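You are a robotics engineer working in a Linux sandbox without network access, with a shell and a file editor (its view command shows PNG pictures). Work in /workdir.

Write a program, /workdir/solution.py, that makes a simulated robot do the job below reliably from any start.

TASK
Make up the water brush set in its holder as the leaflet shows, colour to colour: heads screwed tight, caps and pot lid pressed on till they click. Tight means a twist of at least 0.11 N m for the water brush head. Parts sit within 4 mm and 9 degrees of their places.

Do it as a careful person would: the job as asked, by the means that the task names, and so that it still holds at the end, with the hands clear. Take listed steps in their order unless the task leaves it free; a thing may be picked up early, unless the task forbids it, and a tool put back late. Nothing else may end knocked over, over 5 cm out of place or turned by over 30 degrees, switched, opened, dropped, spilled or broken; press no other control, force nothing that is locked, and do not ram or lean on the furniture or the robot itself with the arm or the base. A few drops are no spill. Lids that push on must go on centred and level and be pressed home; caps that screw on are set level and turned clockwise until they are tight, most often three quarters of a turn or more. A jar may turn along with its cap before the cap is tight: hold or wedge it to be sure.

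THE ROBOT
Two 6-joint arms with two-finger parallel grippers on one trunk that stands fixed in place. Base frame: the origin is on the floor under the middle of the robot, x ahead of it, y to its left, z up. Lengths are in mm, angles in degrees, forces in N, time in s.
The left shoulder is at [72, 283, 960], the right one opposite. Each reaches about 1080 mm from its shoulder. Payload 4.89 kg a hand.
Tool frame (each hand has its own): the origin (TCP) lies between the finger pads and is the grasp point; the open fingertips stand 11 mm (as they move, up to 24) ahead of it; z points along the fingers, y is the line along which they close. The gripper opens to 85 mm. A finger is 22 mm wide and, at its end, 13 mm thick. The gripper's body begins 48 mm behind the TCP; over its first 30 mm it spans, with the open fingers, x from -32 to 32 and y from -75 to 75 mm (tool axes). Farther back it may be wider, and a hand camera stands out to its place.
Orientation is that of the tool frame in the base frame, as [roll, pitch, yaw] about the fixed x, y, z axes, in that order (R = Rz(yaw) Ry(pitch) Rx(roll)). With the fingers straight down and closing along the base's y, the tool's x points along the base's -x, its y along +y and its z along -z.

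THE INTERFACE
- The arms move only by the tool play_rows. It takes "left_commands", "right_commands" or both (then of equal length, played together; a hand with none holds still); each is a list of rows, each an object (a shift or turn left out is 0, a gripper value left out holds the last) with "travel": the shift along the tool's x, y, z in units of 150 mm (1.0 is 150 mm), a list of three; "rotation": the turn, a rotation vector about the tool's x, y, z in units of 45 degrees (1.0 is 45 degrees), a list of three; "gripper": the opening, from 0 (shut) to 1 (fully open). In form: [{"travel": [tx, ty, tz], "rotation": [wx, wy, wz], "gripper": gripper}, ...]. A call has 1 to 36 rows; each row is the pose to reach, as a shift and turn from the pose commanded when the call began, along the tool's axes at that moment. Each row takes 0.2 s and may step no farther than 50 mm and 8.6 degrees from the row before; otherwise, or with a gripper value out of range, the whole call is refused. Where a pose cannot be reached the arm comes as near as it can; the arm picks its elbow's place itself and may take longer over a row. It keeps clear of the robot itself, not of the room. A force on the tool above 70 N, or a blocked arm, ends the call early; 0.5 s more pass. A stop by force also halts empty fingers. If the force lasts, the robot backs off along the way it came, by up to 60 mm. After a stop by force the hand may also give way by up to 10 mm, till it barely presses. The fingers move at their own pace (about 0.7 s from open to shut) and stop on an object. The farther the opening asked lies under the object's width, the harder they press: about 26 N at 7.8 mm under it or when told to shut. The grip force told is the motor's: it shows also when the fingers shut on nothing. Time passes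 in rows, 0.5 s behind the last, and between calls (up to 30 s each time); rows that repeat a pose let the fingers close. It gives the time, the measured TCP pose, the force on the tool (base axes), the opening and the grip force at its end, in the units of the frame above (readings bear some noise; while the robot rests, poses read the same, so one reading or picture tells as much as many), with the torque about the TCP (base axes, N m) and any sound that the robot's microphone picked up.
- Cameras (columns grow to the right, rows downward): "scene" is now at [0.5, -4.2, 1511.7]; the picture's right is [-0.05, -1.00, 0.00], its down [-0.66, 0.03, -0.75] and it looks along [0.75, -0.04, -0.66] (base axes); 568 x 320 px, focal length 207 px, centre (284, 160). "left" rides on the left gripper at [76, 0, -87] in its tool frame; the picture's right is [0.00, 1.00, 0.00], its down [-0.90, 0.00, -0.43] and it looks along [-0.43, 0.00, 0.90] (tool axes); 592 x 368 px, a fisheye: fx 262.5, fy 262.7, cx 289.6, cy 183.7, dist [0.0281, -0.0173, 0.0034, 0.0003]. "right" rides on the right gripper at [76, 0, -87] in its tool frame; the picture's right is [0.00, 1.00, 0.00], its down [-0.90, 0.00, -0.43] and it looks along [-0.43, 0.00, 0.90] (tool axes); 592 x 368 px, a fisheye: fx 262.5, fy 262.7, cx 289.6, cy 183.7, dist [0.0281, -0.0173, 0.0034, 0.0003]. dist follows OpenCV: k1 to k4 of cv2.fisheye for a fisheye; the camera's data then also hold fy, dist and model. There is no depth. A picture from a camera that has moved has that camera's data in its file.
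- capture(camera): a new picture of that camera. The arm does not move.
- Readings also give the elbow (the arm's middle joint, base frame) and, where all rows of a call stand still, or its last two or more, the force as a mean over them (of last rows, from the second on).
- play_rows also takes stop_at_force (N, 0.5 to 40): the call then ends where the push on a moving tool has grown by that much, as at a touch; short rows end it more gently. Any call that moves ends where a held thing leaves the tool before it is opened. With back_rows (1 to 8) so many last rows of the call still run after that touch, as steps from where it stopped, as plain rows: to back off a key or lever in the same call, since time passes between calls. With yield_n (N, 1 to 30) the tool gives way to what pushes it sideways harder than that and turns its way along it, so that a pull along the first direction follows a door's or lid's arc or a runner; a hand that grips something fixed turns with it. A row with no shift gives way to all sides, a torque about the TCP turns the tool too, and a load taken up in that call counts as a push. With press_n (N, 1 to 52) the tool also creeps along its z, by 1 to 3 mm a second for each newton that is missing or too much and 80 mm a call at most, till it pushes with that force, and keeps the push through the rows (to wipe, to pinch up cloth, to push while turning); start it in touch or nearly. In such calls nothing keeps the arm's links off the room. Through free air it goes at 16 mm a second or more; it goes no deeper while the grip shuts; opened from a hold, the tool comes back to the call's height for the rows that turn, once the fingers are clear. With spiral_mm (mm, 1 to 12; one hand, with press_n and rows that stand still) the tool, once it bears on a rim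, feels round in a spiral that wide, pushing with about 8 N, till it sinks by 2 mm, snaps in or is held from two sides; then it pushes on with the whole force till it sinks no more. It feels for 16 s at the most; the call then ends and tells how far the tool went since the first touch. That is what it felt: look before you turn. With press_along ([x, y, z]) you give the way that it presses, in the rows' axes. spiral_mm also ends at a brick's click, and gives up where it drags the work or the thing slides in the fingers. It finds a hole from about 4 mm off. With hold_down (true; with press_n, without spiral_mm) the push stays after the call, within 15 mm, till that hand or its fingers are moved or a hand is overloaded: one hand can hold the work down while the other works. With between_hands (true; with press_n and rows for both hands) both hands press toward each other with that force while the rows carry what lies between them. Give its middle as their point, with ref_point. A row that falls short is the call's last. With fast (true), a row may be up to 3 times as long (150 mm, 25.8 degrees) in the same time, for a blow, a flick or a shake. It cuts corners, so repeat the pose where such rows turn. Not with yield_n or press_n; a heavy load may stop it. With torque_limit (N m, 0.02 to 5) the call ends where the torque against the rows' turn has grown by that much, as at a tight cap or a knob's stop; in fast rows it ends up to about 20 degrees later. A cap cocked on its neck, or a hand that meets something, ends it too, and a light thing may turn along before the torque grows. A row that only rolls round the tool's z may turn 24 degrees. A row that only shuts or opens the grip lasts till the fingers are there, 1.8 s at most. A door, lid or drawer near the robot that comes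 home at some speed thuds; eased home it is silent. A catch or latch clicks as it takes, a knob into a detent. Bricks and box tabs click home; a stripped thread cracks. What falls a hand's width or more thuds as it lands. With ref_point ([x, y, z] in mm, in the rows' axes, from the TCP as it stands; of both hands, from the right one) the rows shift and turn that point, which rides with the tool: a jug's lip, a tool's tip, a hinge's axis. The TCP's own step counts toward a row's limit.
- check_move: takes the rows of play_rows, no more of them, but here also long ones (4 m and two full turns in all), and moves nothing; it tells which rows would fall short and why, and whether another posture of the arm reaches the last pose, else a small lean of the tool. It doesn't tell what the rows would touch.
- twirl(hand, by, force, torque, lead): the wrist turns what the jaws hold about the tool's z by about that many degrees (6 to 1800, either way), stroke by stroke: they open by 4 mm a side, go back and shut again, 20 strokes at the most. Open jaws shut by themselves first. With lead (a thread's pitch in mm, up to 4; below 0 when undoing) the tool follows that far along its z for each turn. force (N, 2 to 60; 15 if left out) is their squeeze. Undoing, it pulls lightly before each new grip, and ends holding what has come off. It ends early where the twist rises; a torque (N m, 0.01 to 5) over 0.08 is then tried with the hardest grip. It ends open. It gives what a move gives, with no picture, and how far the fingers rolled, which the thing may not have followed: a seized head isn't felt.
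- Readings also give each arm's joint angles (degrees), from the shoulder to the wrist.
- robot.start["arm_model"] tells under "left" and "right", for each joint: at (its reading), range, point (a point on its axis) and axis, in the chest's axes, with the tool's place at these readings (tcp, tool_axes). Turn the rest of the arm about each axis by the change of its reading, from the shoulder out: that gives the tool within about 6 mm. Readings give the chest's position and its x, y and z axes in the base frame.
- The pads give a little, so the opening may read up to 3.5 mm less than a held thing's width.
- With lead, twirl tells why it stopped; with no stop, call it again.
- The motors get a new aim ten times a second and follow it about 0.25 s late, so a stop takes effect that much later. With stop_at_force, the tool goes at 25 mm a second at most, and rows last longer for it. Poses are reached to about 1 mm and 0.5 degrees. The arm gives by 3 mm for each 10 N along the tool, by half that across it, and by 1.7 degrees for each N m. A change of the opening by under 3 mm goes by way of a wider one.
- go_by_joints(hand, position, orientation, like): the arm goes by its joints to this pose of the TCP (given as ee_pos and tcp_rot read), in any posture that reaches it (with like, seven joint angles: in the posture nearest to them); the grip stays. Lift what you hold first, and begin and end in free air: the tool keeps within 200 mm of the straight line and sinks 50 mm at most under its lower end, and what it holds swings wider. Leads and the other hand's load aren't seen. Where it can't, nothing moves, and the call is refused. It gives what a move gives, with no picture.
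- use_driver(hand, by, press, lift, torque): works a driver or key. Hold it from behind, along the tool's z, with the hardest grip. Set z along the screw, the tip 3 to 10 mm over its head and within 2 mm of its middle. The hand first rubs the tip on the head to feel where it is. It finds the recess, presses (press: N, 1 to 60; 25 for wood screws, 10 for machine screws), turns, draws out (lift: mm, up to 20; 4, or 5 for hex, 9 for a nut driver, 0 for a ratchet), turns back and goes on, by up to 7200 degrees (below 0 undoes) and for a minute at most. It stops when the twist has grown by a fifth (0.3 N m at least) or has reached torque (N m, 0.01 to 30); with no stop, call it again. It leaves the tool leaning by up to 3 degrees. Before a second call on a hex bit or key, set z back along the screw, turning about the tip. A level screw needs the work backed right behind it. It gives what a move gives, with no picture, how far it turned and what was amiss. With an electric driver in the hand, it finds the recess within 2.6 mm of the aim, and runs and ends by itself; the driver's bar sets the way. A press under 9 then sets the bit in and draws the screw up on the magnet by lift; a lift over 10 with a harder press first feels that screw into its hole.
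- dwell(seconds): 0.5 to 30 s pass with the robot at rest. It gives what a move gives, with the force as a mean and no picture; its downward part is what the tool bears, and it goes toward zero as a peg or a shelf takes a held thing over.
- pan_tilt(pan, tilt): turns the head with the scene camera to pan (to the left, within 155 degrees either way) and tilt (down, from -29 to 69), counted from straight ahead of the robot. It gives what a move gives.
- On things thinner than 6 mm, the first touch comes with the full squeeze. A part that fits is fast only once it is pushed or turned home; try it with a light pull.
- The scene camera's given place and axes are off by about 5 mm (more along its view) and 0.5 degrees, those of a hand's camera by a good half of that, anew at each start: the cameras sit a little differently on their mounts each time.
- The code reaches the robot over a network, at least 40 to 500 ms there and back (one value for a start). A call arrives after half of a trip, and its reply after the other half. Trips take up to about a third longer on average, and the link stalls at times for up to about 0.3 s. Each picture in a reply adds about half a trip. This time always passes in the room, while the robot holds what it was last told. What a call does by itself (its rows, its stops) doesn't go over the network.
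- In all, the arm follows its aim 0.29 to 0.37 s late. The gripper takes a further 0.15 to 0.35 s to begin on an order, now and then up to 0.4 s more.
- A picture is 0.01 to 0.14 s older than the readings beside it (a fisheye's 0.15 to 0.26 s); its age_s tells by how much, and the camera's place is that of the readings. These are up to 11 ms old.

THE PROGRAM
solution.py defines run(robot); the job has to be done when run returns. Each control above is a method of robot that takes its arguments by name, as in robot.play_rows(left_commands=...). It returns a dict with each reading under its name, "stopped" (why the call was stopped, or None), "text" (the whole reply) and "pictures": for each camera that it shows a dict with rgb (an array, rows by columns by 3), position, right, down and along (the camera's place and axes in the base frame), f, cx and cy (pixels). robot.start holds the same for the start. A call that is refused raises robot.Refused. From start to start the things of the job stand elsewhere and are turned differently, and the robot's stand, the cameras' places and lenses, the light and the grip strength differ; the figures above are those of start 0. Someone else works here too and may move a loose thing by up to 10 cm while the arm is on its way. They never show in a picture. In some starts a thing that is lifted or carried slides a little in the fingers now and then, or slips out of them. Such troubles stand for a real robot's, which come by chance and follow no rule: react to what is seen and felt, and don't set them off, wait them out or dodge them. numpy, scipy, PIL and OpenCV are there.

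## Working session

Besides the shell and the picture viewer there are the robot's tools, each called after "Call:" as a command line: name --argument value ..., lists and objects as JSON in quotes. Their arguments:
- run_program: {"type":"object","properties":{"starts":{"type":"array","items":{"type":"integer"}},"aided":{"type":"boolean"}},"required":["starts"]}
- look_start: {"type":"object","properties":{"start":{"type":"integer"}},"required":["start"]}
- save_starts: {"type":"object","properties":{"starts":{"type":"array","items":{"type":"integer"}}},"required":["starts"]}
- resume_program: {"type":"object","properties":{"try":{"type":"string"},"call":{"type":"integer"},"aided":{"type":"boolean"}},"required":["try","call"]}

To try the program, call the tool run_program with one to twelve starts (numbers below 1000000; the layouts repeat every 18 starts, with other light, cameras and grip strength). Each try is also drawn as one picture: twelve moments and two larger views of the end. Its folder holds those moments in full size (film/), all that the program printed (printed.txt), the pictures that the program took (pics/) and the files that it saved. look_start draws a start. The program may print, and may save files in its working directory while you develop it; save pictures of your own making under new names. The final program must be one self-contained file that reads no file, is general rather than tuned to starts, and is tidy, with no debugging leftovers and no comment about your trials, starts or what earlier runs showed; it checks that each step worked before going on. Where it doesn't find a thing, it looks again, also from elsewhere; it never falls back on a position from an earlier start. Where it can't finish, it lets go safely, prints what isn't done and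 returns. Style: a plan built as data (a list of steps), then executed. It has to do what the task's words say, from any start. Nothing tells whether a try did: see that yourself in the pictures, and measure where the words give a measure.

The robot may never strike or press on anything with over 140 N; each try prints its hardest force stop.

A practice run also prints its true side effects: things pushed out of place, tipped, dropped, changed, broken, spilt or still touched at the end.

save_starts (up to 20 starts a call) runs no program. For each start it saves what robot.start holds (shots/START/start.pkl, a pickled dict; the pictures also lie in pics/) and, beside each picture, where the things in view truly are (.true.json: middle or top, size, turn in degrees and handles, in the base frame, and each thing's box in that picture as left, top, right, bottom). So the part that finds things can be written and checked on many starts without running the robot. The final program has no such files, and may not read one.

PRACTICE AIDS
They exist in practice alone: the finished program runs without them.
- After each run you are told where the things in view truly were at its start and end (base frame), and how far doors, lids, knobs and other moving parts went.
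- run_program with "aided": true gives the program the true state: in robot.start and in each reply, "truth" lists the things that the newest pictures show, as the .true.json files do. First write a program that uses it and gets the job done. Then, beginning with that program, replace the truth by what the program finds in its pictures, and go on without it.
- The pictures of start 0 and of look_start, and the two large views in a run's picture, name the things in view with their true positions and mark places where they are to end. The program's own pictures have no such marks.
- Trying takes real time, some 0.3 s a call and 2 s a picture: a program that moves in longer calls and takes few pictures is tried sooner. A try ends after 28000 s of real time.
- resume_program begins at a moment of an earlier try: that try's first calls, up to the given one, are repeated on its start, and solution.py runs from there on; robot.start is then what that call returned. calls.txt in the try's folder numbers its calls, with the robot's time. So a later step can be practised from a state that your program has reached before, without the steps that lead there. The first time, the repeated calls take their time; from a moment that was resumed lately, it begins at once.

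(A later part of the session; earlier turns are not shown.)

```bash
cd /workdir && cat src/a_core.py src/b_shapes.py
```

```text
"""Makes up the water brush set: barrels, heads, caps, pot and lid, in the leaflet's order.

Lengths are in mm, angles in degrees, forces in N and torques in N m. A pose is a 4 x 4 matrix.
A part's own z runs from its foot to its top.
"""
from dataclasses import dataclass
from functools import cached_property, lru_cache
from itertools import product

import cv2
import numpy as np
from scipy import ndimage
from scipy.spatial.distance import cdist
from scipy.spatial.transform import Rotation


class Setback(Exception):
    """A step did not work; it may work after a fresh look."""


# ---------------------------------------------------------------- geometry

X, Y, Z = np.eye(3)
DOWN = np.diag([-1.0, 1.0, -1.0])


def vec(*values):
    return np.array(values, float)


def unit(v):
    return v / np.maximum(np.linalg.norm(v, axis=-1, keepdims=True), 1e-9)


def turn(axis_angle):
    return cv2.Rodrigues(np.radians(axis_angle))[0]


def turn_of(rotation):
    return Rotation.from_matrix(rotation).as_rotvec(degrees=True)


def pose(position=(0, 0, 0), rotation=np.eye(3)):
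    matrix = np.eye(4)
    matrix[:3, :3], matrix[:3, 3] = rotation, position
    return matrix


def inverse(p):
    return pose(-p[:3, :3].T @ p[:3, 3], p[:3, :3].T)


def carry(p, points):
    """The points of a frame at pose p, in the outer frame."""
    return np.asarray(points, float) @ p[:3, :3].T + p[:3, 3]


def shifted(p, offset):
    return pose(p[:3, 3] + offset, p[:3, :3])


def swung(p, centre, angle):
    """Pose p turned about the vertical through centre."""
    rotation = turn(angle * Z)
    return pose(centre - rotation @ centre, rotation) @ p


def spun(p, angle):
    """Pose p turned about its own z."""
    return p @ pose(rotation=turn(angle * Z))


def bearing(v):
    return np.degrees(np.arctan2(v[1], v[0]))


def tilt(p):
    """How far a pose's z is from pointing straight up."""
    return np.degrees(np.arccos(np.clip(p[2, 2], -1, 1)))


def toward(heading):
    return vec(np.cos(np.radians(heading)), np.sin(np.radians(heading)), 0)


def attitude(heading, lean, camera_up=False):
    """Fingers down, then leant to point towards heading; they close on a level line."""
    return turn(heading * Z) @ turn(-lean * Y) @ DOWN @ turn(180.0 * camera_up * Z)


def lean_and_twist(rotation):
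    axis = np.cross(-Z, rotation[:, 2])
    lean = unit(axis) * np.degrees(np.arctan2(np.linalg.norm(axis), -rotation[2, 2]))
    return lean, bearing((turn(-lean) @ rotation @ DOWN)[:, 0])


def box_corners(low, high):
    return np.array(list(product(*zip(low, high))), float)


# ---------------------------------------------------------------- the hands

FULL_GAP = 85.0
PAD_HALF_WIDTH = 11.0
PALM_BOX = ((-19, -38, -98), (19, 38, -60))
BODY_BOXES = [((-32, -38, -98), (32, 38, -48)), ((-38, -38, -200), (38, 38, -98)),
              ((-56, -19, -121), (-30, 19, -80)), ((38, -13, -124), (97, 13, -80)),
              ((-62, -62, -305), (62, 62, -200))]


def fingertip(gap):
    """How far the fingertips stand ahead of the TCP at this opening."""
    return np.sqrt(57.15 ** 2 - (gap / 2 - 6) ** 2) - 33


def finger_boxes(gap):
    """Both fingers as boxes (low corner, high corner) in the tool frame."""
    half, tip = gap / 2, fingertip(gap)
    finger = [((-11, half, tip - 38), (11, half + 7, tip)),
              ((-10, half + 7, tip - 38), (10, half + 13, tip - 6)),
              ((-10, half + 13, tip - 38), (10, half + 19, tip - 17)),
              ((-10, half + 19, tip - 38), (10, half + 25, tip - 28)),
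              ((-13, half, tip - 56), (13, half + 16, tip - 36)),
              ((-11, half + 16, tip - 56), (11, half + 33, tip - 38)),
              ((-19, min(half, 8), -80), (19, half + 14, tip - 56)),
              ((-13, 60, -92), (13, 76, -34))]
    return finger + [((low[0], -high[1], low[2]), (high[0], -low[1], high[2])) for low, high in finger]


@lru_cache(None)
def hand_skin(gap):
    """Points all over the hand's surface, closer together near the fingertips."""
    points = []
    for low, high in finger_boxes(gap) + BODY_BOXES:
        pitch = 4.0 if high[2] > -33 else 9.0 if high[2] > -150 else 30.0
        grid = np.array(list(product(*(np.linspace(a, b, int((b - a) / pitch) + 2)
                                       for a, b in zip(low, high)))))
        points.append(grid[(np.isclose(grid, low) | np.isclose(grid, high)).any(1)])
    return np.vstack(points)


def pinch(point, heading, lean, width, camera_up=False):
    """The tool pose that puts the lowest edge of the pads on either side of point."""
    corner = attitude(heading, lean) @ vec(PAD_HALF_WIDTH, 0, fingertip(width))
    return pose(point - corner, attitude(heading, lean, camera_up))


class Arm:
    """One arm: its readings, its reach and its moves."""

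    MAX_ROWS, ROW_TURN = 36, 7.5
    MAX_ROLL, ELBOW_SPARE, WRIST_SPARE = 168.0, 8.0, 25.0

    def __init__(self, robot, name):
        self.robot, self.name, self.reply = robot, name, robot.start
        self.sounds = ""
        model = robot.start["arm_model"][name]
        chest = vec(*robot.start["chest position"])
        point, axis = np.array(model["point"]) + chest, np.array(model["axis"])
        tcp, across = model["tcp"] + chest, axis[1]
        wrist = point[5] + (tcp - point[5]) @ axis[5] * axis[5]
        self.root = vec(*point[0, :2], point[1, 2])
        self.sideways = (wrist - point[0]) @ across
        self.hand_length = np.linalg.norm(tcp - wrist)
        self.wrist_length = np.linalg.norm(wrist - point[5])
        self.span = sum(np.linalg.norm(np.cross(point[b] - point[a], across))
                        for a, b in ((1, 3), (3, 4)))
        self.rest = pose(self.root + vec(500, 0, 40), DOWN)

    def reading(self, what):
        return self.reply[f"{self.name}_{what}"]

    @property
    def pose(self):
        rotation = Rotation.from_euler("xyz", self.reading("tcp_rot"), degrees=True)
        return pose(self.reading("ee_pos"), rotation.as_matrix())

    @property
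    def gap(self):
        return self.reading("finger_gap")

    def posture(self, p):
        """The arm's bearing, its spare reach, its wrist's bend and its roll at tool pose p."""
        wrist = p[:3, 3] - self.hand_length * p[:3, 2] - self.root
        angle = bearing(wrist) - np.degrees(np.arcsin(self.sideways / np.hypot(*wrist[:2])))
        link = np.cross(p[:3, 2], toward(angle + 90))
        bend = np.degrees(np.arcsin(min(np.linalg.norm(link), 1)))
        link = unit(link)
        joint = wrist - self.wrist_length * link
        spare = self.span - np.hypot(joint @ toward(angle), joint[2])
        roll = np.degrees(np.arctan2(np.cross(p[:3, 0], link) @ p[:3, 2], -link @ p[:3, 0]))
        return angle, spare, bend, roll

    def reaches(self, *poses):
        return all(spare > self.ELBOW_SPARE and bend > self.WRIST_SPARE and abs(roll) < self.MAX_ROLL
                   for _, spare, bend, roll in map(self.posture, poses))

    def within_reach(self, p, spare=ELBOW_SPARE / 2):
        """Pose p, drawn in towards the shoulder as far as needed."""
        for _ in range(200):
            if self.posture(p)[1] > spare:
                break
            p = shifted(p, -2 * toward(bearing(p[:3, 3] - self.root)))
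        return p

    def line(self, start, goal, step):
        """Poses from start to goal, rolling the way that the wrist's range allows."""
        (lean0, twist0), (lean1, twist1) = lean_and_twist(start[:3, :3]), lean_and_twist(goal[:3, :3])
        before, after = self.posture(start), self.posture(goal)
        wanted = after[0] - before[0] - after[3] + before[3]
        twist = wanted + (twist1 - twist0 - wanted + 180) % 360 - 180
        travel = goal[:3, 3] - start[:3, 3]
        swing = np.linalg.norm(lean1 - lean0) + abs(twist)
        count = int(max(np.linalg.norm(travel) / step, swing / self.ROW_TURN)) + 1
        paces = np.ones(count) if count < 3 else np.r_[0.5, np.ones(count - 1), 0.5]
        return [pose(start[:3, 3] + t * travel,
                     turn(lean0 + t * (lean1 - lean0)) @ turn((twist0 + t * twist) * Z) @ DOWN)
                for t in np.cumsum(paces) / paces.sum()]

    def note(self, reply):
        """Keeps a reply's readings. Tells whether the call ended at a limit that was set for it."""
        self.reply = reply
        self.sounds += f" {reply.get('heard', '')}"
        if reply["stopped"] and "asked" not in reply["stopped"]:
            raise Setback(f"the {self.name} arm {reply['stopped']}")
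        return bool(reply["stopped"])

    def play(self, poses, gap=None, **limits):
        """Runs through the poses. Tells whether one of the limits ended the move."""
        for first in range(0, len(poses), self.MAX_ROWS):
            here = inverse(self.pose)
            rows = [{"travel": (step[:3, 3] / 150).tolist(), "rotation": (turn_of(step[:3, :3]) / 45).tolist()}
                    for step in (here @ p for p in poses[first:first + self.MAX_ROWS])]
            if gap is not None:
                rows[0]["gripper"] = gap / FULL_GAP
            if self.note(self.robot.play_rows(**{f"{self.name}_commands": rows}, **limits)):
                return True
        return False

    def move(self, goal, step=40.0, settle=0):
        self.play(self.line(self.pose, goal, step) + [goal] * settle)

    def rise(self, height, settle=0):
        self.move(self.within_reach(shifted(self.pose, height * Z)), 15.0, settle)

    def trim(self, goal, point, tolerance=0.3):
        """Repeats a small move until this point of the tool frame is where goal puts it."""
        for _ in range(4):
            miss = carry(self.pose, point) - carry(goal, point)
            if np.linalg.norm(miss * (1, 1, 0.6)) < tolerance:
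                return
            self.move(goal, step=10.0)

    def feel(self, goal, force, step):
        """Moves towards goal until something pushes back. Tells whether something did."""
        return self.play(self.line(self.pose, goal, step), stop_at_force=force)

    def grip(self, gap):
        self.note(self.robot.play_rows(**{f"{self.name}_commands": [{"gripper": min(gap / FULL_GAP, 1.0)}] * 2}))

    def wait(self):
        self.note(self.robot.dwell(seconds=0.5))


# ---------------------------------------------------------------- the things of the set

COLOURS = ("blue", "green", "red")

# Mixes of red, green and blue in which a surface stands out from all that may lie behind it.
CONTRAST = {"blue": vec(-0.5, -0.5, 1), "green": vec(-1, 1.3, -0.3), "red": vec(0.8, -1.3, 0.5),
            "yellow": vec(0.3, 0.7, -1), "white": vec(-1, -1, 2.3), "dark": vec(-0.5, -0.5, -0.5)}
SPOKES = np.array([toward(heading)[:2] for heading in range(5, 360, 10)])


def solid(profile, core=(0, 0), centre=(0, 0)):
    """Points on a convex body: circles (height, radius) drawn out round a core rectangle."""
    return np.vstack([np.c_[radius * SPOKES + np.sign(SPOKES) * core + centre, np.full(len(SPOKES), height)]
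                      for height, radius in profile])


@dataclass(frozen=True, eq=False)
class Kind:
    """The shape of a part: a body in the part's colour and, on some, a pale tip or a wide open end."""
    name: str
    width: float
    depth: float
    body: np.ndarray
    tip: np.ndarray = None
    open_end: float = None

    @property
    def solids(self):
        return [self.body] if self.tip is None else [self.body, self.tip]

    @cached_property
    def skin(self):
        """Points all along the surface."""
        rings = np.vstack(self.solids).reshape(-1, len(SPOKES), 3)[:, ::3]
        return np.vstack([np.linspace(a, b, int((b - a)[0, 2] / 4) + 2).reshape(-1, 3)
                          for a, b in zip(rings, rings[1:])])

    @property
    def body_length(self):
        return self.body[:, 2].max()

    @property
    def length(self):
        return self.solids[-1][:, 2].max()


BARREL = Kind("barrel", 17.0, 12.0, solid([(0, 1.5), (3, 4), (74, 4), (78, 1.5)], core=(2, 4.5)),
              solid([(78, 4.5), (86, 4.5)]))
HEAD = Kind("head", 15.3, 15.3, solid([(0, 7.6), (15, 7.6)]), solid([(15, 5.5), (47, 3)]))
CAP = Kind("cap", 15.3, 15.3, solid([(0, 7.65), (35, 7.65), (39, 6.6), (41, 4.5)]))
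POT = Kind("pot", 44.0, 44.0, solid([(0, 22), (42, 22)]), open_end=42)
LID = Kind("lid", 50.6, 50.6, solid([(0, 25.5), (10, 25.5), (11, 24.5)]), open_end=0)
POT_MOUTH = solid([(42, 19.1)])
UPRIGHT, LEANING, LYING, INVERTED = 12.0, 50.0, 115.0, 165.0  # the tilts that part one way to rest from the next

# The holder's frame lies in its top, in the middle socket; x points away from the labels.
HOLDER_HEIGHT, SOCKET_DEPTH = 36.0, 28.0
SOCKETS = [vec(0, y, -SOCKET_DEPTH) for y in (45, 0, -45)]
RECESS = vec(-2.1, -109.7, -14)
LABELS = [solid([(0, 0)], core=(8, 15), centre=(-24.5, socket[1])) for socket in SOCKETS]
HOLES = [solid([(0, 0)], core=(6.6, 9.2), centre=socket[:2]) for socket in SOCKETS] + \
        [solid([(0, 22.8)], centre=RECESS[:2])]
RECESS_MIDDLE = box_corners(RECESS - (12, 12, 0), RECESS + (12, 12, 0))
HOLDER_SOLIDS = [box_corners((-38.5, -148, -36), (30, 72, 0)), box_corners((-16, -171, -36), (8, 95, -27))]
LEAFLET_FOOT, LEAFLET_SLOPE = 38.0, 0.36

BOARD_TOP = 8.0
BOARD = box_corners((-40, -62.5, 0), (40, 62.5, BOARD_TOP))
PEGS = [solid([(15, 3)], centre=at) for at in product((-22.5, 22.5), (-44, 0, 44))]


def on_edge(kind, where):
    """Whether this is the pose of a barrel that lies on its narrow side."""
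    return kind is BARREL and tilt(where) > UPRIGHT and abs(where[2, 1]) > abs(where[2, 0])


@dataclass(eq=False)
class Part:
    kind: Kind
    colour: str
    pose: np.ndarray = None
    placed: bool = False
    fast: bool = False

    def __str__(self):
        return f"{self.colour} {self.kind.name}"

    @property
    def middle(self):
        return carry(self.pose, self.kind.body_length / 2 * Z)

    def patches(self, where):
        """What marks the part out in a picture when it has this pose, as (convex body, contrast) pairs."""
        if self.kind is POT and tilt(where) < 2 * UPRIGHT:
            return [(POT_MOUTH, "dark")]
        sunk = SOCKET_DEPTH if self.kind is BARREL and self.placed else 0
        return [(np.maximum(self.kind.body, (-np.inf, -np.inf, sunk)), self.colour)]

    @property
    def solids(self):
        return [carry(self.pose, points) for points in self.kind.solids]
```

```bash
cd /workdir && cat src/c_vision.py src/d_find.py
```

```text
# ---------------------------------------------------------------- pictures

CAMERA_MOUNT = pose((76.3, 0, -86.5), turn(-25.5 * Y) @ turn(90 * Z))
BATCH = 30000


def disc(radius):
    return cv2.getStructuringElement(cv2.MORPH_ELLIPSE, (2 * radius + 1,) * 2)


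def rounded_out(tint):
    """The tint with the hollows of its small blobs filled, as where a tip hides a collar."""
    filled = tint.copy()
    for blob in cv2.findContours(np.uint8(tint > 0.4), cv2.RETR_EXTERNAL, cv2.CHAIN_APPROX_SIMPLE)[0]:
        hull = cv2.convexHull(blob)
        if 20 < cv2.contourArea(hull) < 1200:
            cv2.fillConvexPoly(filled, hull, 1)
    return filled


class Camera:
    """A hand's camera. Its mount is measured on the holder."""

    def __init__(self):
        self.mount = CAMERA_MOUNT


class View:
    """A picture from a hand's camera, with the hand's pose."""

    def __init__(self, camera, picture, tool, gap):
        self.camera, self.lens, self.tool = camera, picture, tool
        self.rgb = cv2.GaussianBlur(picture["rgb"].astype(np.float32), (0, 0), 0.6)
        self.clear = self.unobstructed(gap)
        self.shade = {colour: np.float16(rounded_out(tint)) for colour, tint in self.tints().items()}

    @property
    def pose(self):
        return self.tool @ self.camera.mount

    def tints(self):
        """For each colour of the set, how clearly each pixel has it, from 0 to 1."""
        shown = self.rgb[self.clear > 0]
        white = np.median(shown[shown.sum(1) >= np.median(shown.sum(1))], 0) + 1
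        balanced = self.rgb * white.mean() / white
        red, green, blue = np.moveaxis(balanced / (balanced.sum(2, keepdims=True) + 20), 2, 0)
        excess = {"blue": blue - np.maximum(red, green) - 0.05, "green": green - np.maximum(red, blue) - 0.02,
                  "red": red - 1.7 * green + 0.7 * np.minimum(blue, red) - 0.17,
                  "yellow": np.minimum(red, green) - blue - 0.18}
        return {colour: np.clip(amount / 0.1, 0, 1) for colour, amount in excess.items()}

    def unobstructed(self, gap):
        """A mask of the pixels that show neither the hand nor the rim of the lens."""
        mask = np.zeros(self.rgb.shape[:2], np.uint8)
        cv2.circle(mask, (int(self.lens["cx"]), int(self.lens["cy"])), int(1.1 * self.lens["f"]), 1, -1)
        mask[[0, -1]] = 0
        for box in finger_boxes(gap) + [PALM_BOX]:
            corners = self.project(carry(self.tool, box_corners(*box)))
            cv2.fillConvexPoly(mask, cv2.convexHull(corners.round().astype(np.int32)), 0)
        return cv2.erode(mask, disc(3)).astype(np.float32)

    def compare_with_table(self, table_points):
        """Adds layers that tell how much lighter than the table a pixel is, how much whiter and how unlike it."""
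        pixels = self.project(table_points)
        shown = sample(self.rgb, pixels)[sample(self.clear, pixels) > 0.5]
        ratio = np.log((self.rgb + 12) / (np.median(shown if len(shown) > 200 else self.rgb.reshape(-1, 3), 0) + 12))
        light = ratio.mean(2)
        cast = np.linalg.norm(ratio - light[..., None], axis=2)
        foreign = np.clip(np.maximum(cast / 0.08 - 1, -light / 0.3 - 2.7), 0, 1)
        white = np.clip(ratio @ CONTRAST["blue"] / 0.06 - 0.5, 0, 1)
        self.shade.update(light=np.float16(light), foreign=np.float16(foreign), white=np.float16(white))

    def project(self, points):
        x, y, z = np.moveaxis(carry(inverse(self.pose), points), -1, 0)
        radius = np.hypot(x, y) + 1e-9
        angle = np.minimum(np.arctan2(radius, z), 1.5)
        scale = angle * np.polyval([*self.lens["dist"][::-1], 1], angle ** 2) / radius
        return np.stack([self.lens["f"] * scale * x + self.lens["cx"],
                         self.lens["fy"] * scale * y + self.lens["cy"]], -1)

    def ray(self, pixel):
        lens = self.lens
        matrix = np.array([[lens["f"], 0, lens["cx"]], [0, lens["fy"], lens["cy"]], [0, 0, 1]])
        flat = cv2.fisheye.undistortPoints(vec([pixel]), matrix, vec(*lens["dist"]))
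        return self.pose[:3, :3] @ np.r_[flat.ravel(), 1]


def sample(image, pixels):
    """The image's values at these pixels; 0 outside of it."""
    flat = pixels.reshape(-1, 2).astype(np.float32)
    padded = np.resize(flat, (len(flat) // 512 + 1, 512, 2))
    values = cv2.remap(image, padded, None, cv2.INTER_LINEAR)
    return values.reshape(-1, *image.shape[2:])[:len(flat)].reshape(pixels.shape[:-1] + image.shape[2:])


def consensus(views, colours, points):
    """How far the views that see these points agree that they have these colours; near views count more."""
    flat = points.reshape(-1, 3)
    total, weights = np.zeros((len(flat), len(colours)), np.float32), np.full((len(flat), 1), 2e-6, np.float32)
    for view in views:
        layers = np.dstack([view.shade[colour] for colour in colours]).astype(np.float32)
        for batch in (slice(first, first + BATCH) for first in range(0, len(flat), BATCH)):
            pixels = view.project(flat[batch])
            weight = (sample(view.clear, pixels) / ((flat[batch] - view.pose[:3, 3]) ** 2).sum(1))[:, None]
            total[batch] += weight * sample(layers, pixels)
            weights[batch] += weight
    total /= weights
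    return total.reshape(*points.shape[:-1], -1)


def outline(view, points):
    """Points along a convex body's outline, their pixels, and the outward normals there."""
    local = carry(inverse(view.pose), points)
    if local[:, 2].min() < 20:
        return None
    hull = cv2.convexHull(np.float32(1000 * local[:, :2] / local[:, 2:]), returnPoints=False).ravel()
    corners = points[np.r_[hull, hull[0]]]
    run = np.r_[0, np.cumsum(np.linalg.norm(np.diff(view.project(corners), axis=0), axis=1))]
    marks = np.linspace(0, run[-1], int(np.clip(run[-1] / 3, 16, 100)), endpoint=False) + 0.1
    at, ahead = (np.stack([np.interp(marks + lead, run, c) for c in corners.T], 1) for lead in (0, 0.05))
    pixels = view.project(at)
    tangents = unit(view.project(ahead) - pixels)
    return at, pixels, tangents[:, ::-1] * (1, -1)


def find_edges(view, points, contrast, reach):
    """Looks for a body's outline within reach pixels of where it is expected.

    Gives the outline points in plain view, how their pixels move outward per mm, and how far
    out the edge lies (NaN where there is none)."""
    traced = outline(view, points)
    if traced is None:
        return np.empty((0, 3)), np.empty((0, 3)), np.empty(0)
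    at, pixels, normals = traced
    steps = np.arange(-reach - 2.5, reach + 2.6, 0.5)
    lines = pixels[:, None] + normals[:, None] * steps[:, None]
    rgb, steps = sample(view.rgb, lines), steps[1:-1]
    change = rgb[:, :-2] - rgb[:, 2:]
    fall = change @ CONTRAST[contrast]
    window = (fall * (1 - 0.04 * np.abs(steps)))[:, 4:-4].argmax(1)[:, None] + np.arange(9)
    fall, change = np.take_along_axis(fall, window, 1), np.take_along_axis(change, window[..., None], 1)
    mass = (change * change[:, 2:7].sum(1, keepdims=True)).sum(2)
    mass = np.maximum(mass - 0.5 * mass.max(1, keepdims=True), 0) + 1e-6
    miss = (mass * steps[window]).sum(1) / mass.sum(1)
    miss[fall[:, 4] < np.maximum(6, 0.9 * fall.max(1))] = np.nan
    slope = ((view.project(at[:, None] + 0.1 * np.eye(3)) - pixels[:, None]) * normals[:, None]).sum(2) / 0.1
    visible = sample(view.clear, lines[:, 4:-4]).min(1) > 0.5
    return at[visible], slope[visible], miss[visible]


FREE, SLIDING = (8, 8, 8, 8, 8, 8), (8, 8, 0.01, 0.01, 0.01, 8)


def screw(twist, centre):
    """The motion that turns by twist[3:] about centre and shifts by twist[:3]."""
    rotation = turn(twist[3:])
    return pose(centre - rotation @ centre + twist[:3], rotation)


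def leverage(points, slope, centre):
    return np.c_[slope, np.radians(np.cross(points - centre, slope))]


def fit(patches, where, views, play, axes=np.eye(3), cameras=(), reaches=(7, 5, 4, 3, 2, 2)):
    """Moves a thing until the outlines of its patches lie on the edges in the views.

    play holds how far it may be expected to shift along and turn about the axes. The mounts of
    the cameras that are listed are adjusted too. Gives the pose and the share of the outlines
    that matches, or None for the share if too little of them is in view."""
    sizes = [6] * (1 + len(cameras)) + [len({contrast for _, contrast in patches})]
    swell_of = {contrast: sum(sizes[:-1]) + i for i, contrast in enumerate(sorted({c for _, c in patches}))}
    stiffness = 1 / np.r_[play, [4, 4, 4, 0.6, 0.6, 0.6] * len(cameras), [0.15] * sizes[-1]] ** 2
    total, middle = np.zeros(sum(sizes)), np.vstack([points for points, _ in patches]).mean(0)
    for reach in reaches:
        centre, rows, misses = carry(where, middle), [], []
        for view, (points, contrast) in product(views, patches):
            at, slope, miss = find_edges(view, carry(where, points), contrast, reach)
            row = np.zeros((len(at), len(total)))
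            row[:, :6] = leverage(at @ axes, slope @ axes, centre @ axes)
            if view.camera in cameras:
                first = 6 + 6 * cameras.index(view.camera)
                row[:, first:first + 6] = -leverage(carry(inverse(view.pose), at), slope @ view.pose[:3, :3], 0)
            row[:, swell_of[contrast]] = 1
            rows.append(row)
            misses.append(miss - total[swell_of[contrast]])
        rows, misses = np.vstack(rows), np.concatenate(misses)
        if len(misses) < 6:
            return where, None
        seen = np.isfinite(misses)
        rows, gaps, step = rows[seen], misses[seen], np.zeros(len(total))
        for scale in (reach / 2, reach / 3, reach / 4):
            weighted = rows.T / (1 + ((gaps - rows @ step) / scale) ** 2)
            step = np.linalg.solve(weighted @ rows + np.diag(stiffness), weighted @ gaps - stiffness * total)
        total += step
        where = screw(np.r_[axes @ step[:3], axes @ step[3:6]], centre) @ where
        for i, camera in enumerate(cameras):
            camera.mount = camera.mount @ screw(step[6 + 6 * i:12 + 6 * i], np.zeros(3))
    return where, np.exp(-(gaps - rows @ step) ** 2).sum() / len(misses)


# ---------------------------------------------------------------- finding things

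@dataclass
class Holder:
    pose: np.ndarray
    colours: tuple

    @property
    def patches(self):
        return list(zip(LABELS, self.colours)) + [(hole, "dark") for hole in HOLES]


def spot_holder(view):
    """Finds the row of three labels; their spacing tells how far away it is."""
    middles = np.array([label.mean(0) for label in LABELS])
    on_label = [(x, y, 0) for x, y in product((-4, 4), (-10, 0, 10))]
    beside = [(0, -22.5, 0), (0, 22.5, 0), (14, -10, 0), (14, 10, 0), (-13, 0, 0)]
    probes = (middles - middles[1])[:, None] + (on_label + beside)
    tints = np.dstack([view.tints()[colour] for colour in COLOURS])
    blobs = [cv2.connectedComponentsWithStats(np.uint8(tint > 0.5)) for tint in cv2.split(tints)]
    rays = [view.ray(centre) for _, _, stats, centres in blobs
            for centre in centres[1:][stats[1:, cv2.CC_STAT_AREA] > 25]]
    spots = np.array([view.pose[:3, 3] - ray * drop / min(ray[2], -0.1)
                      for ray in rays for drop in np.geomspace(170, 520, 45)])
    best_score, holder = 0.5, None
    for rotation in (turn(yaw * Z) for yaw in range(-40, 41, 5) if rays):
        seen = sample(tints, view.project(spots[:, None, None] + probes @ rotation.T))
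        inside, outside = seen[:, :, :len(on_label)].mean(2), seen[:, :, len(on_label):].max(3).mean((1, 2))
        order = inside.argmax(2)
        scores = (inside.max(2).mean(1) - outside) * (np.sort(order) == (0, 1, 2)).all(1)
        best = scores.argmax()
        if scores[best] > best_score:
            best_score = scores[best]
            holder = Holder(pose(spots[best], rotation) @ pose(-middles[1]), tuple(COLOURS[i] for i in order[best]))
    if holder:
        holder.pose, match = fit(holder.patches, holder.pose, [view], (20, 20, 20, 0.01, 0.01, 5))
        if match and match > 0.5:
            return holder
    return None


def calibrate(holder, views):
    """Measures the holder's pose and the cameras' mounts together."""
    cameras = list(dict.fromkeys(view.camera for view in views))
    holder.pose, match = fit(holder.patches, holder.pose, views, (10, 10, 10, 0.01, 0.01, 3),
                             cameras=cameras, reaches=(9, 8, 6, 4, 3, 2, 2, 2))
    return match


def along(axis, middle, kind):
    """The pose of a part whose body has this middle and this axis, its wide side level."""
    side = unit(np.cross(axis, Z)) if abs(axis[2]) < 0.99 else Y
    return pose(middle - axis * kind.body_length / 2, np.c_[np.cross(side, axis), side, axis])


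def tip_shows(kind, where, views):
    """From -1 to 1: how much less yellow than its sides the place of the part's pale tip is."""
    heights = np.linspace(kind.body_length + 3, (kind.body_length + kind.length) / 2 + 2, 4)
    middle, total, weights = carry(where, heights[:, None] * Z), 0, 1e-12
    for view in views:
        sight = middle[0] - view.pose[:3, 3]
        side = np.cross(where[:3, 2], unit(sight))
        pixels = view.project(middle + unit(side) * vec(0, -7, 7)[:, None, None])
        on, left, right = np.log(sample(view.rgb, pixels) + 12) @ CONTRAST["blue"]
        weight = sample(view.clear, pixels).min() * (side @ side) ** 2 / (sight @ sight)
        total, weights = total + weight * np.clip(10 * on - 5 * (left + right), -1, 1).mean(), weights + weight
    return total / weights


def open_end_shows(kind, where, views):
    """From -1 to 1: how far the part's open end is darker within its rim, and its other end plain."""
    total, weights = 0, 1e-12
    for view, (height, way) in product(views, ((0, -1), (kind.length, 1))):
        rings = carry(where, solid([(height, kind.width / 2 - inset) for inset in (1.5, 5, 7)]))
        pixels, sight = view.project(rings), view.pose[:3, 3] - rings.mean(0)
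        rim, *within = np.log(sample(view.rgb, pixels).sum(1) + 36).reshape(3, -1).mean(1)
        weight = sample(view.clear, pixels).min() * max(way * where[:3, 2] @ unit(sight) - 0.1, 0) / (sight @ sight)
        total += weight * np.clip((rim - np.mean(within)) / 0.08 - 1.5, -1, 1) * (1 if height == kind.open_end else -1)
        weights += weight
    return total / weights


def nearest_views(views, point, count=7):
    showing = [view for view in views if sample(view.clear, view.project(point[None]))[0] > 0.5]
    return sorted(showing, key=lambda view: np.linalg.norm(view.pose[:3, 3] - point))[:count]


def peaks(scores, points, apart, least, count=3):
    """Index pairs (shape, point) of the best scores, at points that lie apart."""
    found = []
    while len(found) < count and scores.size and scores.max() > least:
        found.append(np.unravel_index(scores.argmax(), scores.shape))
        scores = np.where(np.linalg.norm(points - points[found[-1][1]], axis=1) < apart, least, scores)
    return found


def resting(kind, where, support):
    """The pose nearest to where at which the part stands or lies flat on a support of this height."""
    middle, axis = carry(where, kind.body_length / 2 * Z), where[:3, 2]
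    if axis[2] > 0.7 or axis[2] < -0.7 and kind.open_end is not None:
        return along(np.sign(axis[2]) * Z, vec(*middle[:2], support + kind.body_length / 2), kind)
    height, spin = (kind.width, 90) if on_edge(kind, where) else (kind.depth, 0)
    return spun(along(unit(axis * (1, 1, 0)), vec(*middle[:2], support + height / 2), kind), spin)


class Survey:
    """What a set of views tells about the table top round the holder."""

    PITCH, LOW, HIGH = 3.0, vec(-270, -360, 0), vec(120, 420, 78)
    LAYERS = COLOURS + ("yellow", "white")
    AXES = [Z] + [turn(yaw * Z) @ turn(dip * Y) @ X
                  for yaw in range(0, 180, 12) for dip in (0, -20, 20, -45, 45, -68, 68)]
    FAIR_MATCH, GOOD_MATCH = 0.4, 0.65

    def __init__(self, holder, views):
        self.views, self.holder = views, holder
        apron = carry(holder.pose, [(x, y, -HOLDER_HEIGHT) for x in range(-180, -40, 5) for y in range(-220, 220, 5)])
        for view in views:
            view.compare_with_table(apron)
        self.origin = carry(holder.pose, -HOLDER_HEIGHT * Z) + self.LOW
        self.cubes = self.grid(self.PITCH, np.arange(0, self.HIGH[2], self.PITCH))
        self.agreed = dict(zip(self.LAYERS, np.moveaxis(consensus(views, self.LAYERS, self.cubes), -1, 0)))
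        for colour in self.LAYERS:
            self.erase(colour, holder.pose, HOLDER_SOLIDS[0])
        self.board = self.locate_board()

    def grid(self, pitch, heights):
        steps = [np.arange(0, span, pitch) for span in (self.HIGH - self.LOW)[:2]]
        return np.float32(self.origin) + np.stack(np.meshgrid(*map(np.float32, (*steps, heights)), indexing="ij"), -1)

    def level(self, layer, height, pitch):
        """The points of a level grid, and the views' consensus on a layer there."""
        points = self.grid(pitch, [height])[:, :, 0]
        return points, consensus(self.views, [layer], points)[..., 0]

    def erase(self, colour, where, body):
        cells = np.nonzero(self.agreed[colour] > 0.1)
        local = carry(inverse(where), self.cubes[cells])
        self.agreed[colour][cells] *= ((local < body.min(0) - 2) | (local > body.max(0) + 2)).any(1)

    def take_out(self, part, where=None):
        """Keeps a part's colour from being taken for another part's."""
        self.erase(part.colour, part.pose if where is None else where, part.kind.body)

    def colour_at(self, colour, points):
        cells = np.moveaxis(np.int32((points - self.origin) / self.PITCH + 0.5), -1, 0)
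        flat = np.ravel_multi_index(tuple(cells), self.cubes.shape[:3], mode="clip")
        return self.agreed[colour].flat[flat] * (points[..., 2] > self.origin[2])

    def support_under(self, point):
        """The height of the table, the peg board or the holder, whichever lies under the point."""
        holder = self.holder.pose
        for where, box in ((holder, RECESS_MIDDLE), (holder, HOLDER_SOLIDS[0]), (self.board, BOARD)):
            if where is not None:
                local = carry(inverse(where), point)
                if ((local > box.min(0)) & (local < box.max(0)))[:2].all():
                    return where[2, 3] + box[:, 2].max()
        return self.origin[2]

    def colour_guesses(self, kind, colour):
        """Rival poses for each likely place: one with colour inside of the body and none around it."""
        smooth = ndimage.uniform_filter(self.agreed[colour], 3) * (self.cubes[..., 2] > self.origin[2] + 5)
        middles = self.cubes[(smooth > 0.2) & (smooth > 0.93 * ndimage.maximum_filter(smooth, 5))]
        length, radius, spokes = kind.body_length, kind.width / 2, solid([(0, 1)])[::6]
        heights = np.linspace(4, length - 4, int(length / 20) + 2)[:, None, None] * Z
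        axes, scores = [Z] if kind is HEAD else self.AXES, []
        for axis in axes:
            inside, around, ends = (
                self.colour_at(colour, middles[:, None, None] + carry(along(axis, 0, kind), probes)).mean(1)
                for probes in (heights + (radius - 4) * spokes, heights + (radius + 6) * spokes,
                               vec([-5 * Z, (length + 5) * Z])))
            scores.append(inside.mean(1) - 0.4 * around.mean(1) - 0.2 * around.max(1) - 0.2 * ends.mean(1))
        for axis, middle in peaks(np.array(scores), middles, max(14, length / 2), 0.05, count=12):
            axis, middle = axes[axis], middles[middle]
            if kind is HEAD:
                views = nearest_views(self.views, middle)
                lying = [along(toward(heading), middle, kind) for heading in range(0, 360, 12)]
                yield [along(Z, middle, kind), max(lying, key=lambda p: tip_shows(kind, p, views))]
            else:
                yield [spun(along(way, middle, kind), spin) for spin in ((0, 90) if kind is BARREL else (0,))
                       for way in (axis, -axis) if way[2] > -0.9 or kind is LID]

    def pot_guesses(self):
        """Rival poses for each white blob of the pot's size before the leaflet, and for the recess."""
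        blobs = ndimage.uniform_filter(self.agreed["white"], 11)
        blobs -= ndimage.uniform_filter(self.agreed["white"], (23, 23, 11))
        blobs *= self.cubes[..., 0] < self.holder.pose[0, 3] + LEAFLET_FOOT
        spots = []
        for layer in (round((base + POT.length / 2) / self.PITCH) for base in (0, HOLDER_HEIGHT)):
            points = self.cubes[:, :, layer].reshape(-1, 3)
            spots += [points[best] for _, best in peaks(blobs[:, :, layer].reshape(1, -1), points, 30, 0.1)]
        for spot in spots + [carry(self.holder.pose, RECESS)]:
            if DEBUG: print('   blob', spot)  #DEV
            standing, _ = fit([(POT.body, "white")], pose((*spot[:2], self.support_under(spot))),
                              nearest_views(self.views, spot) or self.views, SLIDING, reaches=(14, 10, 7))
            middle = carry(standing, POT.length / 2 * Z)
            if DEBUG: print('   -> ', middle)  #DEV
            yield [along(axis, middle, POT) for axis in (Z, -Z, *map(toward, range(0, 360, 30)))]

    def rate(self, part, where, match, views):
        """How well a fitted pose explains the views."""
        kind, score = part.kind, match or 0
        if kind.tip is not None:
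            score *= 0.8 + 0.3 * tip_shows(kind, where, views) + 0.15 * (kind is HEAD) * where[2, 2]
        if kind.open_end is not None:
            score *= 0.8 + 0.3 * open_end_shows(kind, where, views)
        probes = solid([(height, kind.depth / 2 - 3) for height in np.linspace(3, kind.body_length - 3, 6)])
        return score * min(self.colour_at(part.colour, carry(where, probes)).mean() / 0.35, 1)

    def locate(self, part):
        """The pose at which the part matches the views best, or None. Flat on its support is likeliest."""
        kind, best = part.kind, (self.FAIR_MATCH, None)
        for rivals in self.pot_guesses() if kind is POT else self.colour_guesses(kind, part.colour):
            middle = carry(rivals[0], kind.body_length / 2 * Z)
            views = nearest_views(self.views, middle)
            for guess in rivals if len(views) > 1 else []:
                free, free_match = fit(part.patches(guess), guess, views, FREE)
                flat = resting(kind, free, self.support_under(carry(free, kind.body_length / 2 * Z)))
                flat, flat_match = fit(part.patches(flat), flat, views, SLIDING, reaches=(4, 3, 2, 2))
                if DEBUG: print('     ', part, free[:3, 3], free[:3, 2], round(self.rate(part, free, free_match, views), 2), round(self.rate(part, flat, flat_match, views), 2))  #DEV
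                best = max(best, (self.rate(part, free, free_match, views) - 0.15, free),
                           (self.rate(part, flat, flat_match, views), flat), key=lambda rival: rival[0])
            if best[0] > self.GOOD_MATCH:
                break
        self.score = best[0]  #DEV
        if best[1] is not None:
            self.take_out(part, best[1])
        return best[1]

    def locate_board(self):
        """The peg board is a dark oblong with a lighter surround."""
        points, light = self.level("light", BOARD_TOP, self.PITCH)
        offsets = self.PITCH * np.moveaxis(np.mgrid[-30:31, -30:31, 0:1], 0, -1)[:, :, 0]
        turns, scores = [turn(yaw * Z) for yaw in range(-90, 90, 6)], []
        for rotation in turns:
            beyond = (np.abs(offsets @ rotation) - BOARD.max(0))[..., :2].max(2)
            inside, around = beyond < -2, np.abs(beyond - 6) < 4
            scores.append(cv2.filter2D(np.clip(light + 1, 0, 1), -1, around / around.sum() - inside / inside.sum(),
                                       borderType=cv2.BORDER_CONSTANT).ravel())
        points = points.reshape(-1, 3)
        for rotation, middle in peaks(np.array(scores), points, 40, 0.3):
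            guess = pose(points[middle] - BOARD_TOP * Z, turns[rotation])
            where, match = fit([(BOARD, "dark")], guess, self.views, SLIDING)
            if match and match > self.FAIR_MATCH:
                return where
        return None

    def strangers(self, known):
        """The points covered by each larger thing on the table that is not among the known solids."""
        points, foreign = self.level("foreign", 14, self.PITCH)
        explained = np.zeros(foreign.shape, np.uint8)
        for body in known:
            cv2.fillConvexPoly(explained, cv2.convexHull(np.int32((body - self.origin)[:, 1::-1] / self.PITCH)), 1)
        mask = np.uint8(foreign > 0.55) & (1 - cv2.dilate(explained, disc(3)))
        mask[points[..., 0] > self.holder.pose[0, 3] + 30] = 0
        solid_part = cv2.dilate(cv2.morphologyEx(mask, cv2.MORPH_OPEN, disc(3)), disc(18))
        count, labels, stats, _ = cv2.connectedComponentsWithStats(cv2.dilate(mask & solid_part, disc(4)))
        inland = (stats[:, cv2.CC_STAT_TOP] > 0) & (stats[:, cv2.CC_STAT_LEFT] > 0)
        blobs = [points[(labels == i) & (mask > 0)] for i in range(1, count) if inland[i]]
        return [blob for blob in blobs if len(blob) * self.PITCH ** 2 > 700]
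```

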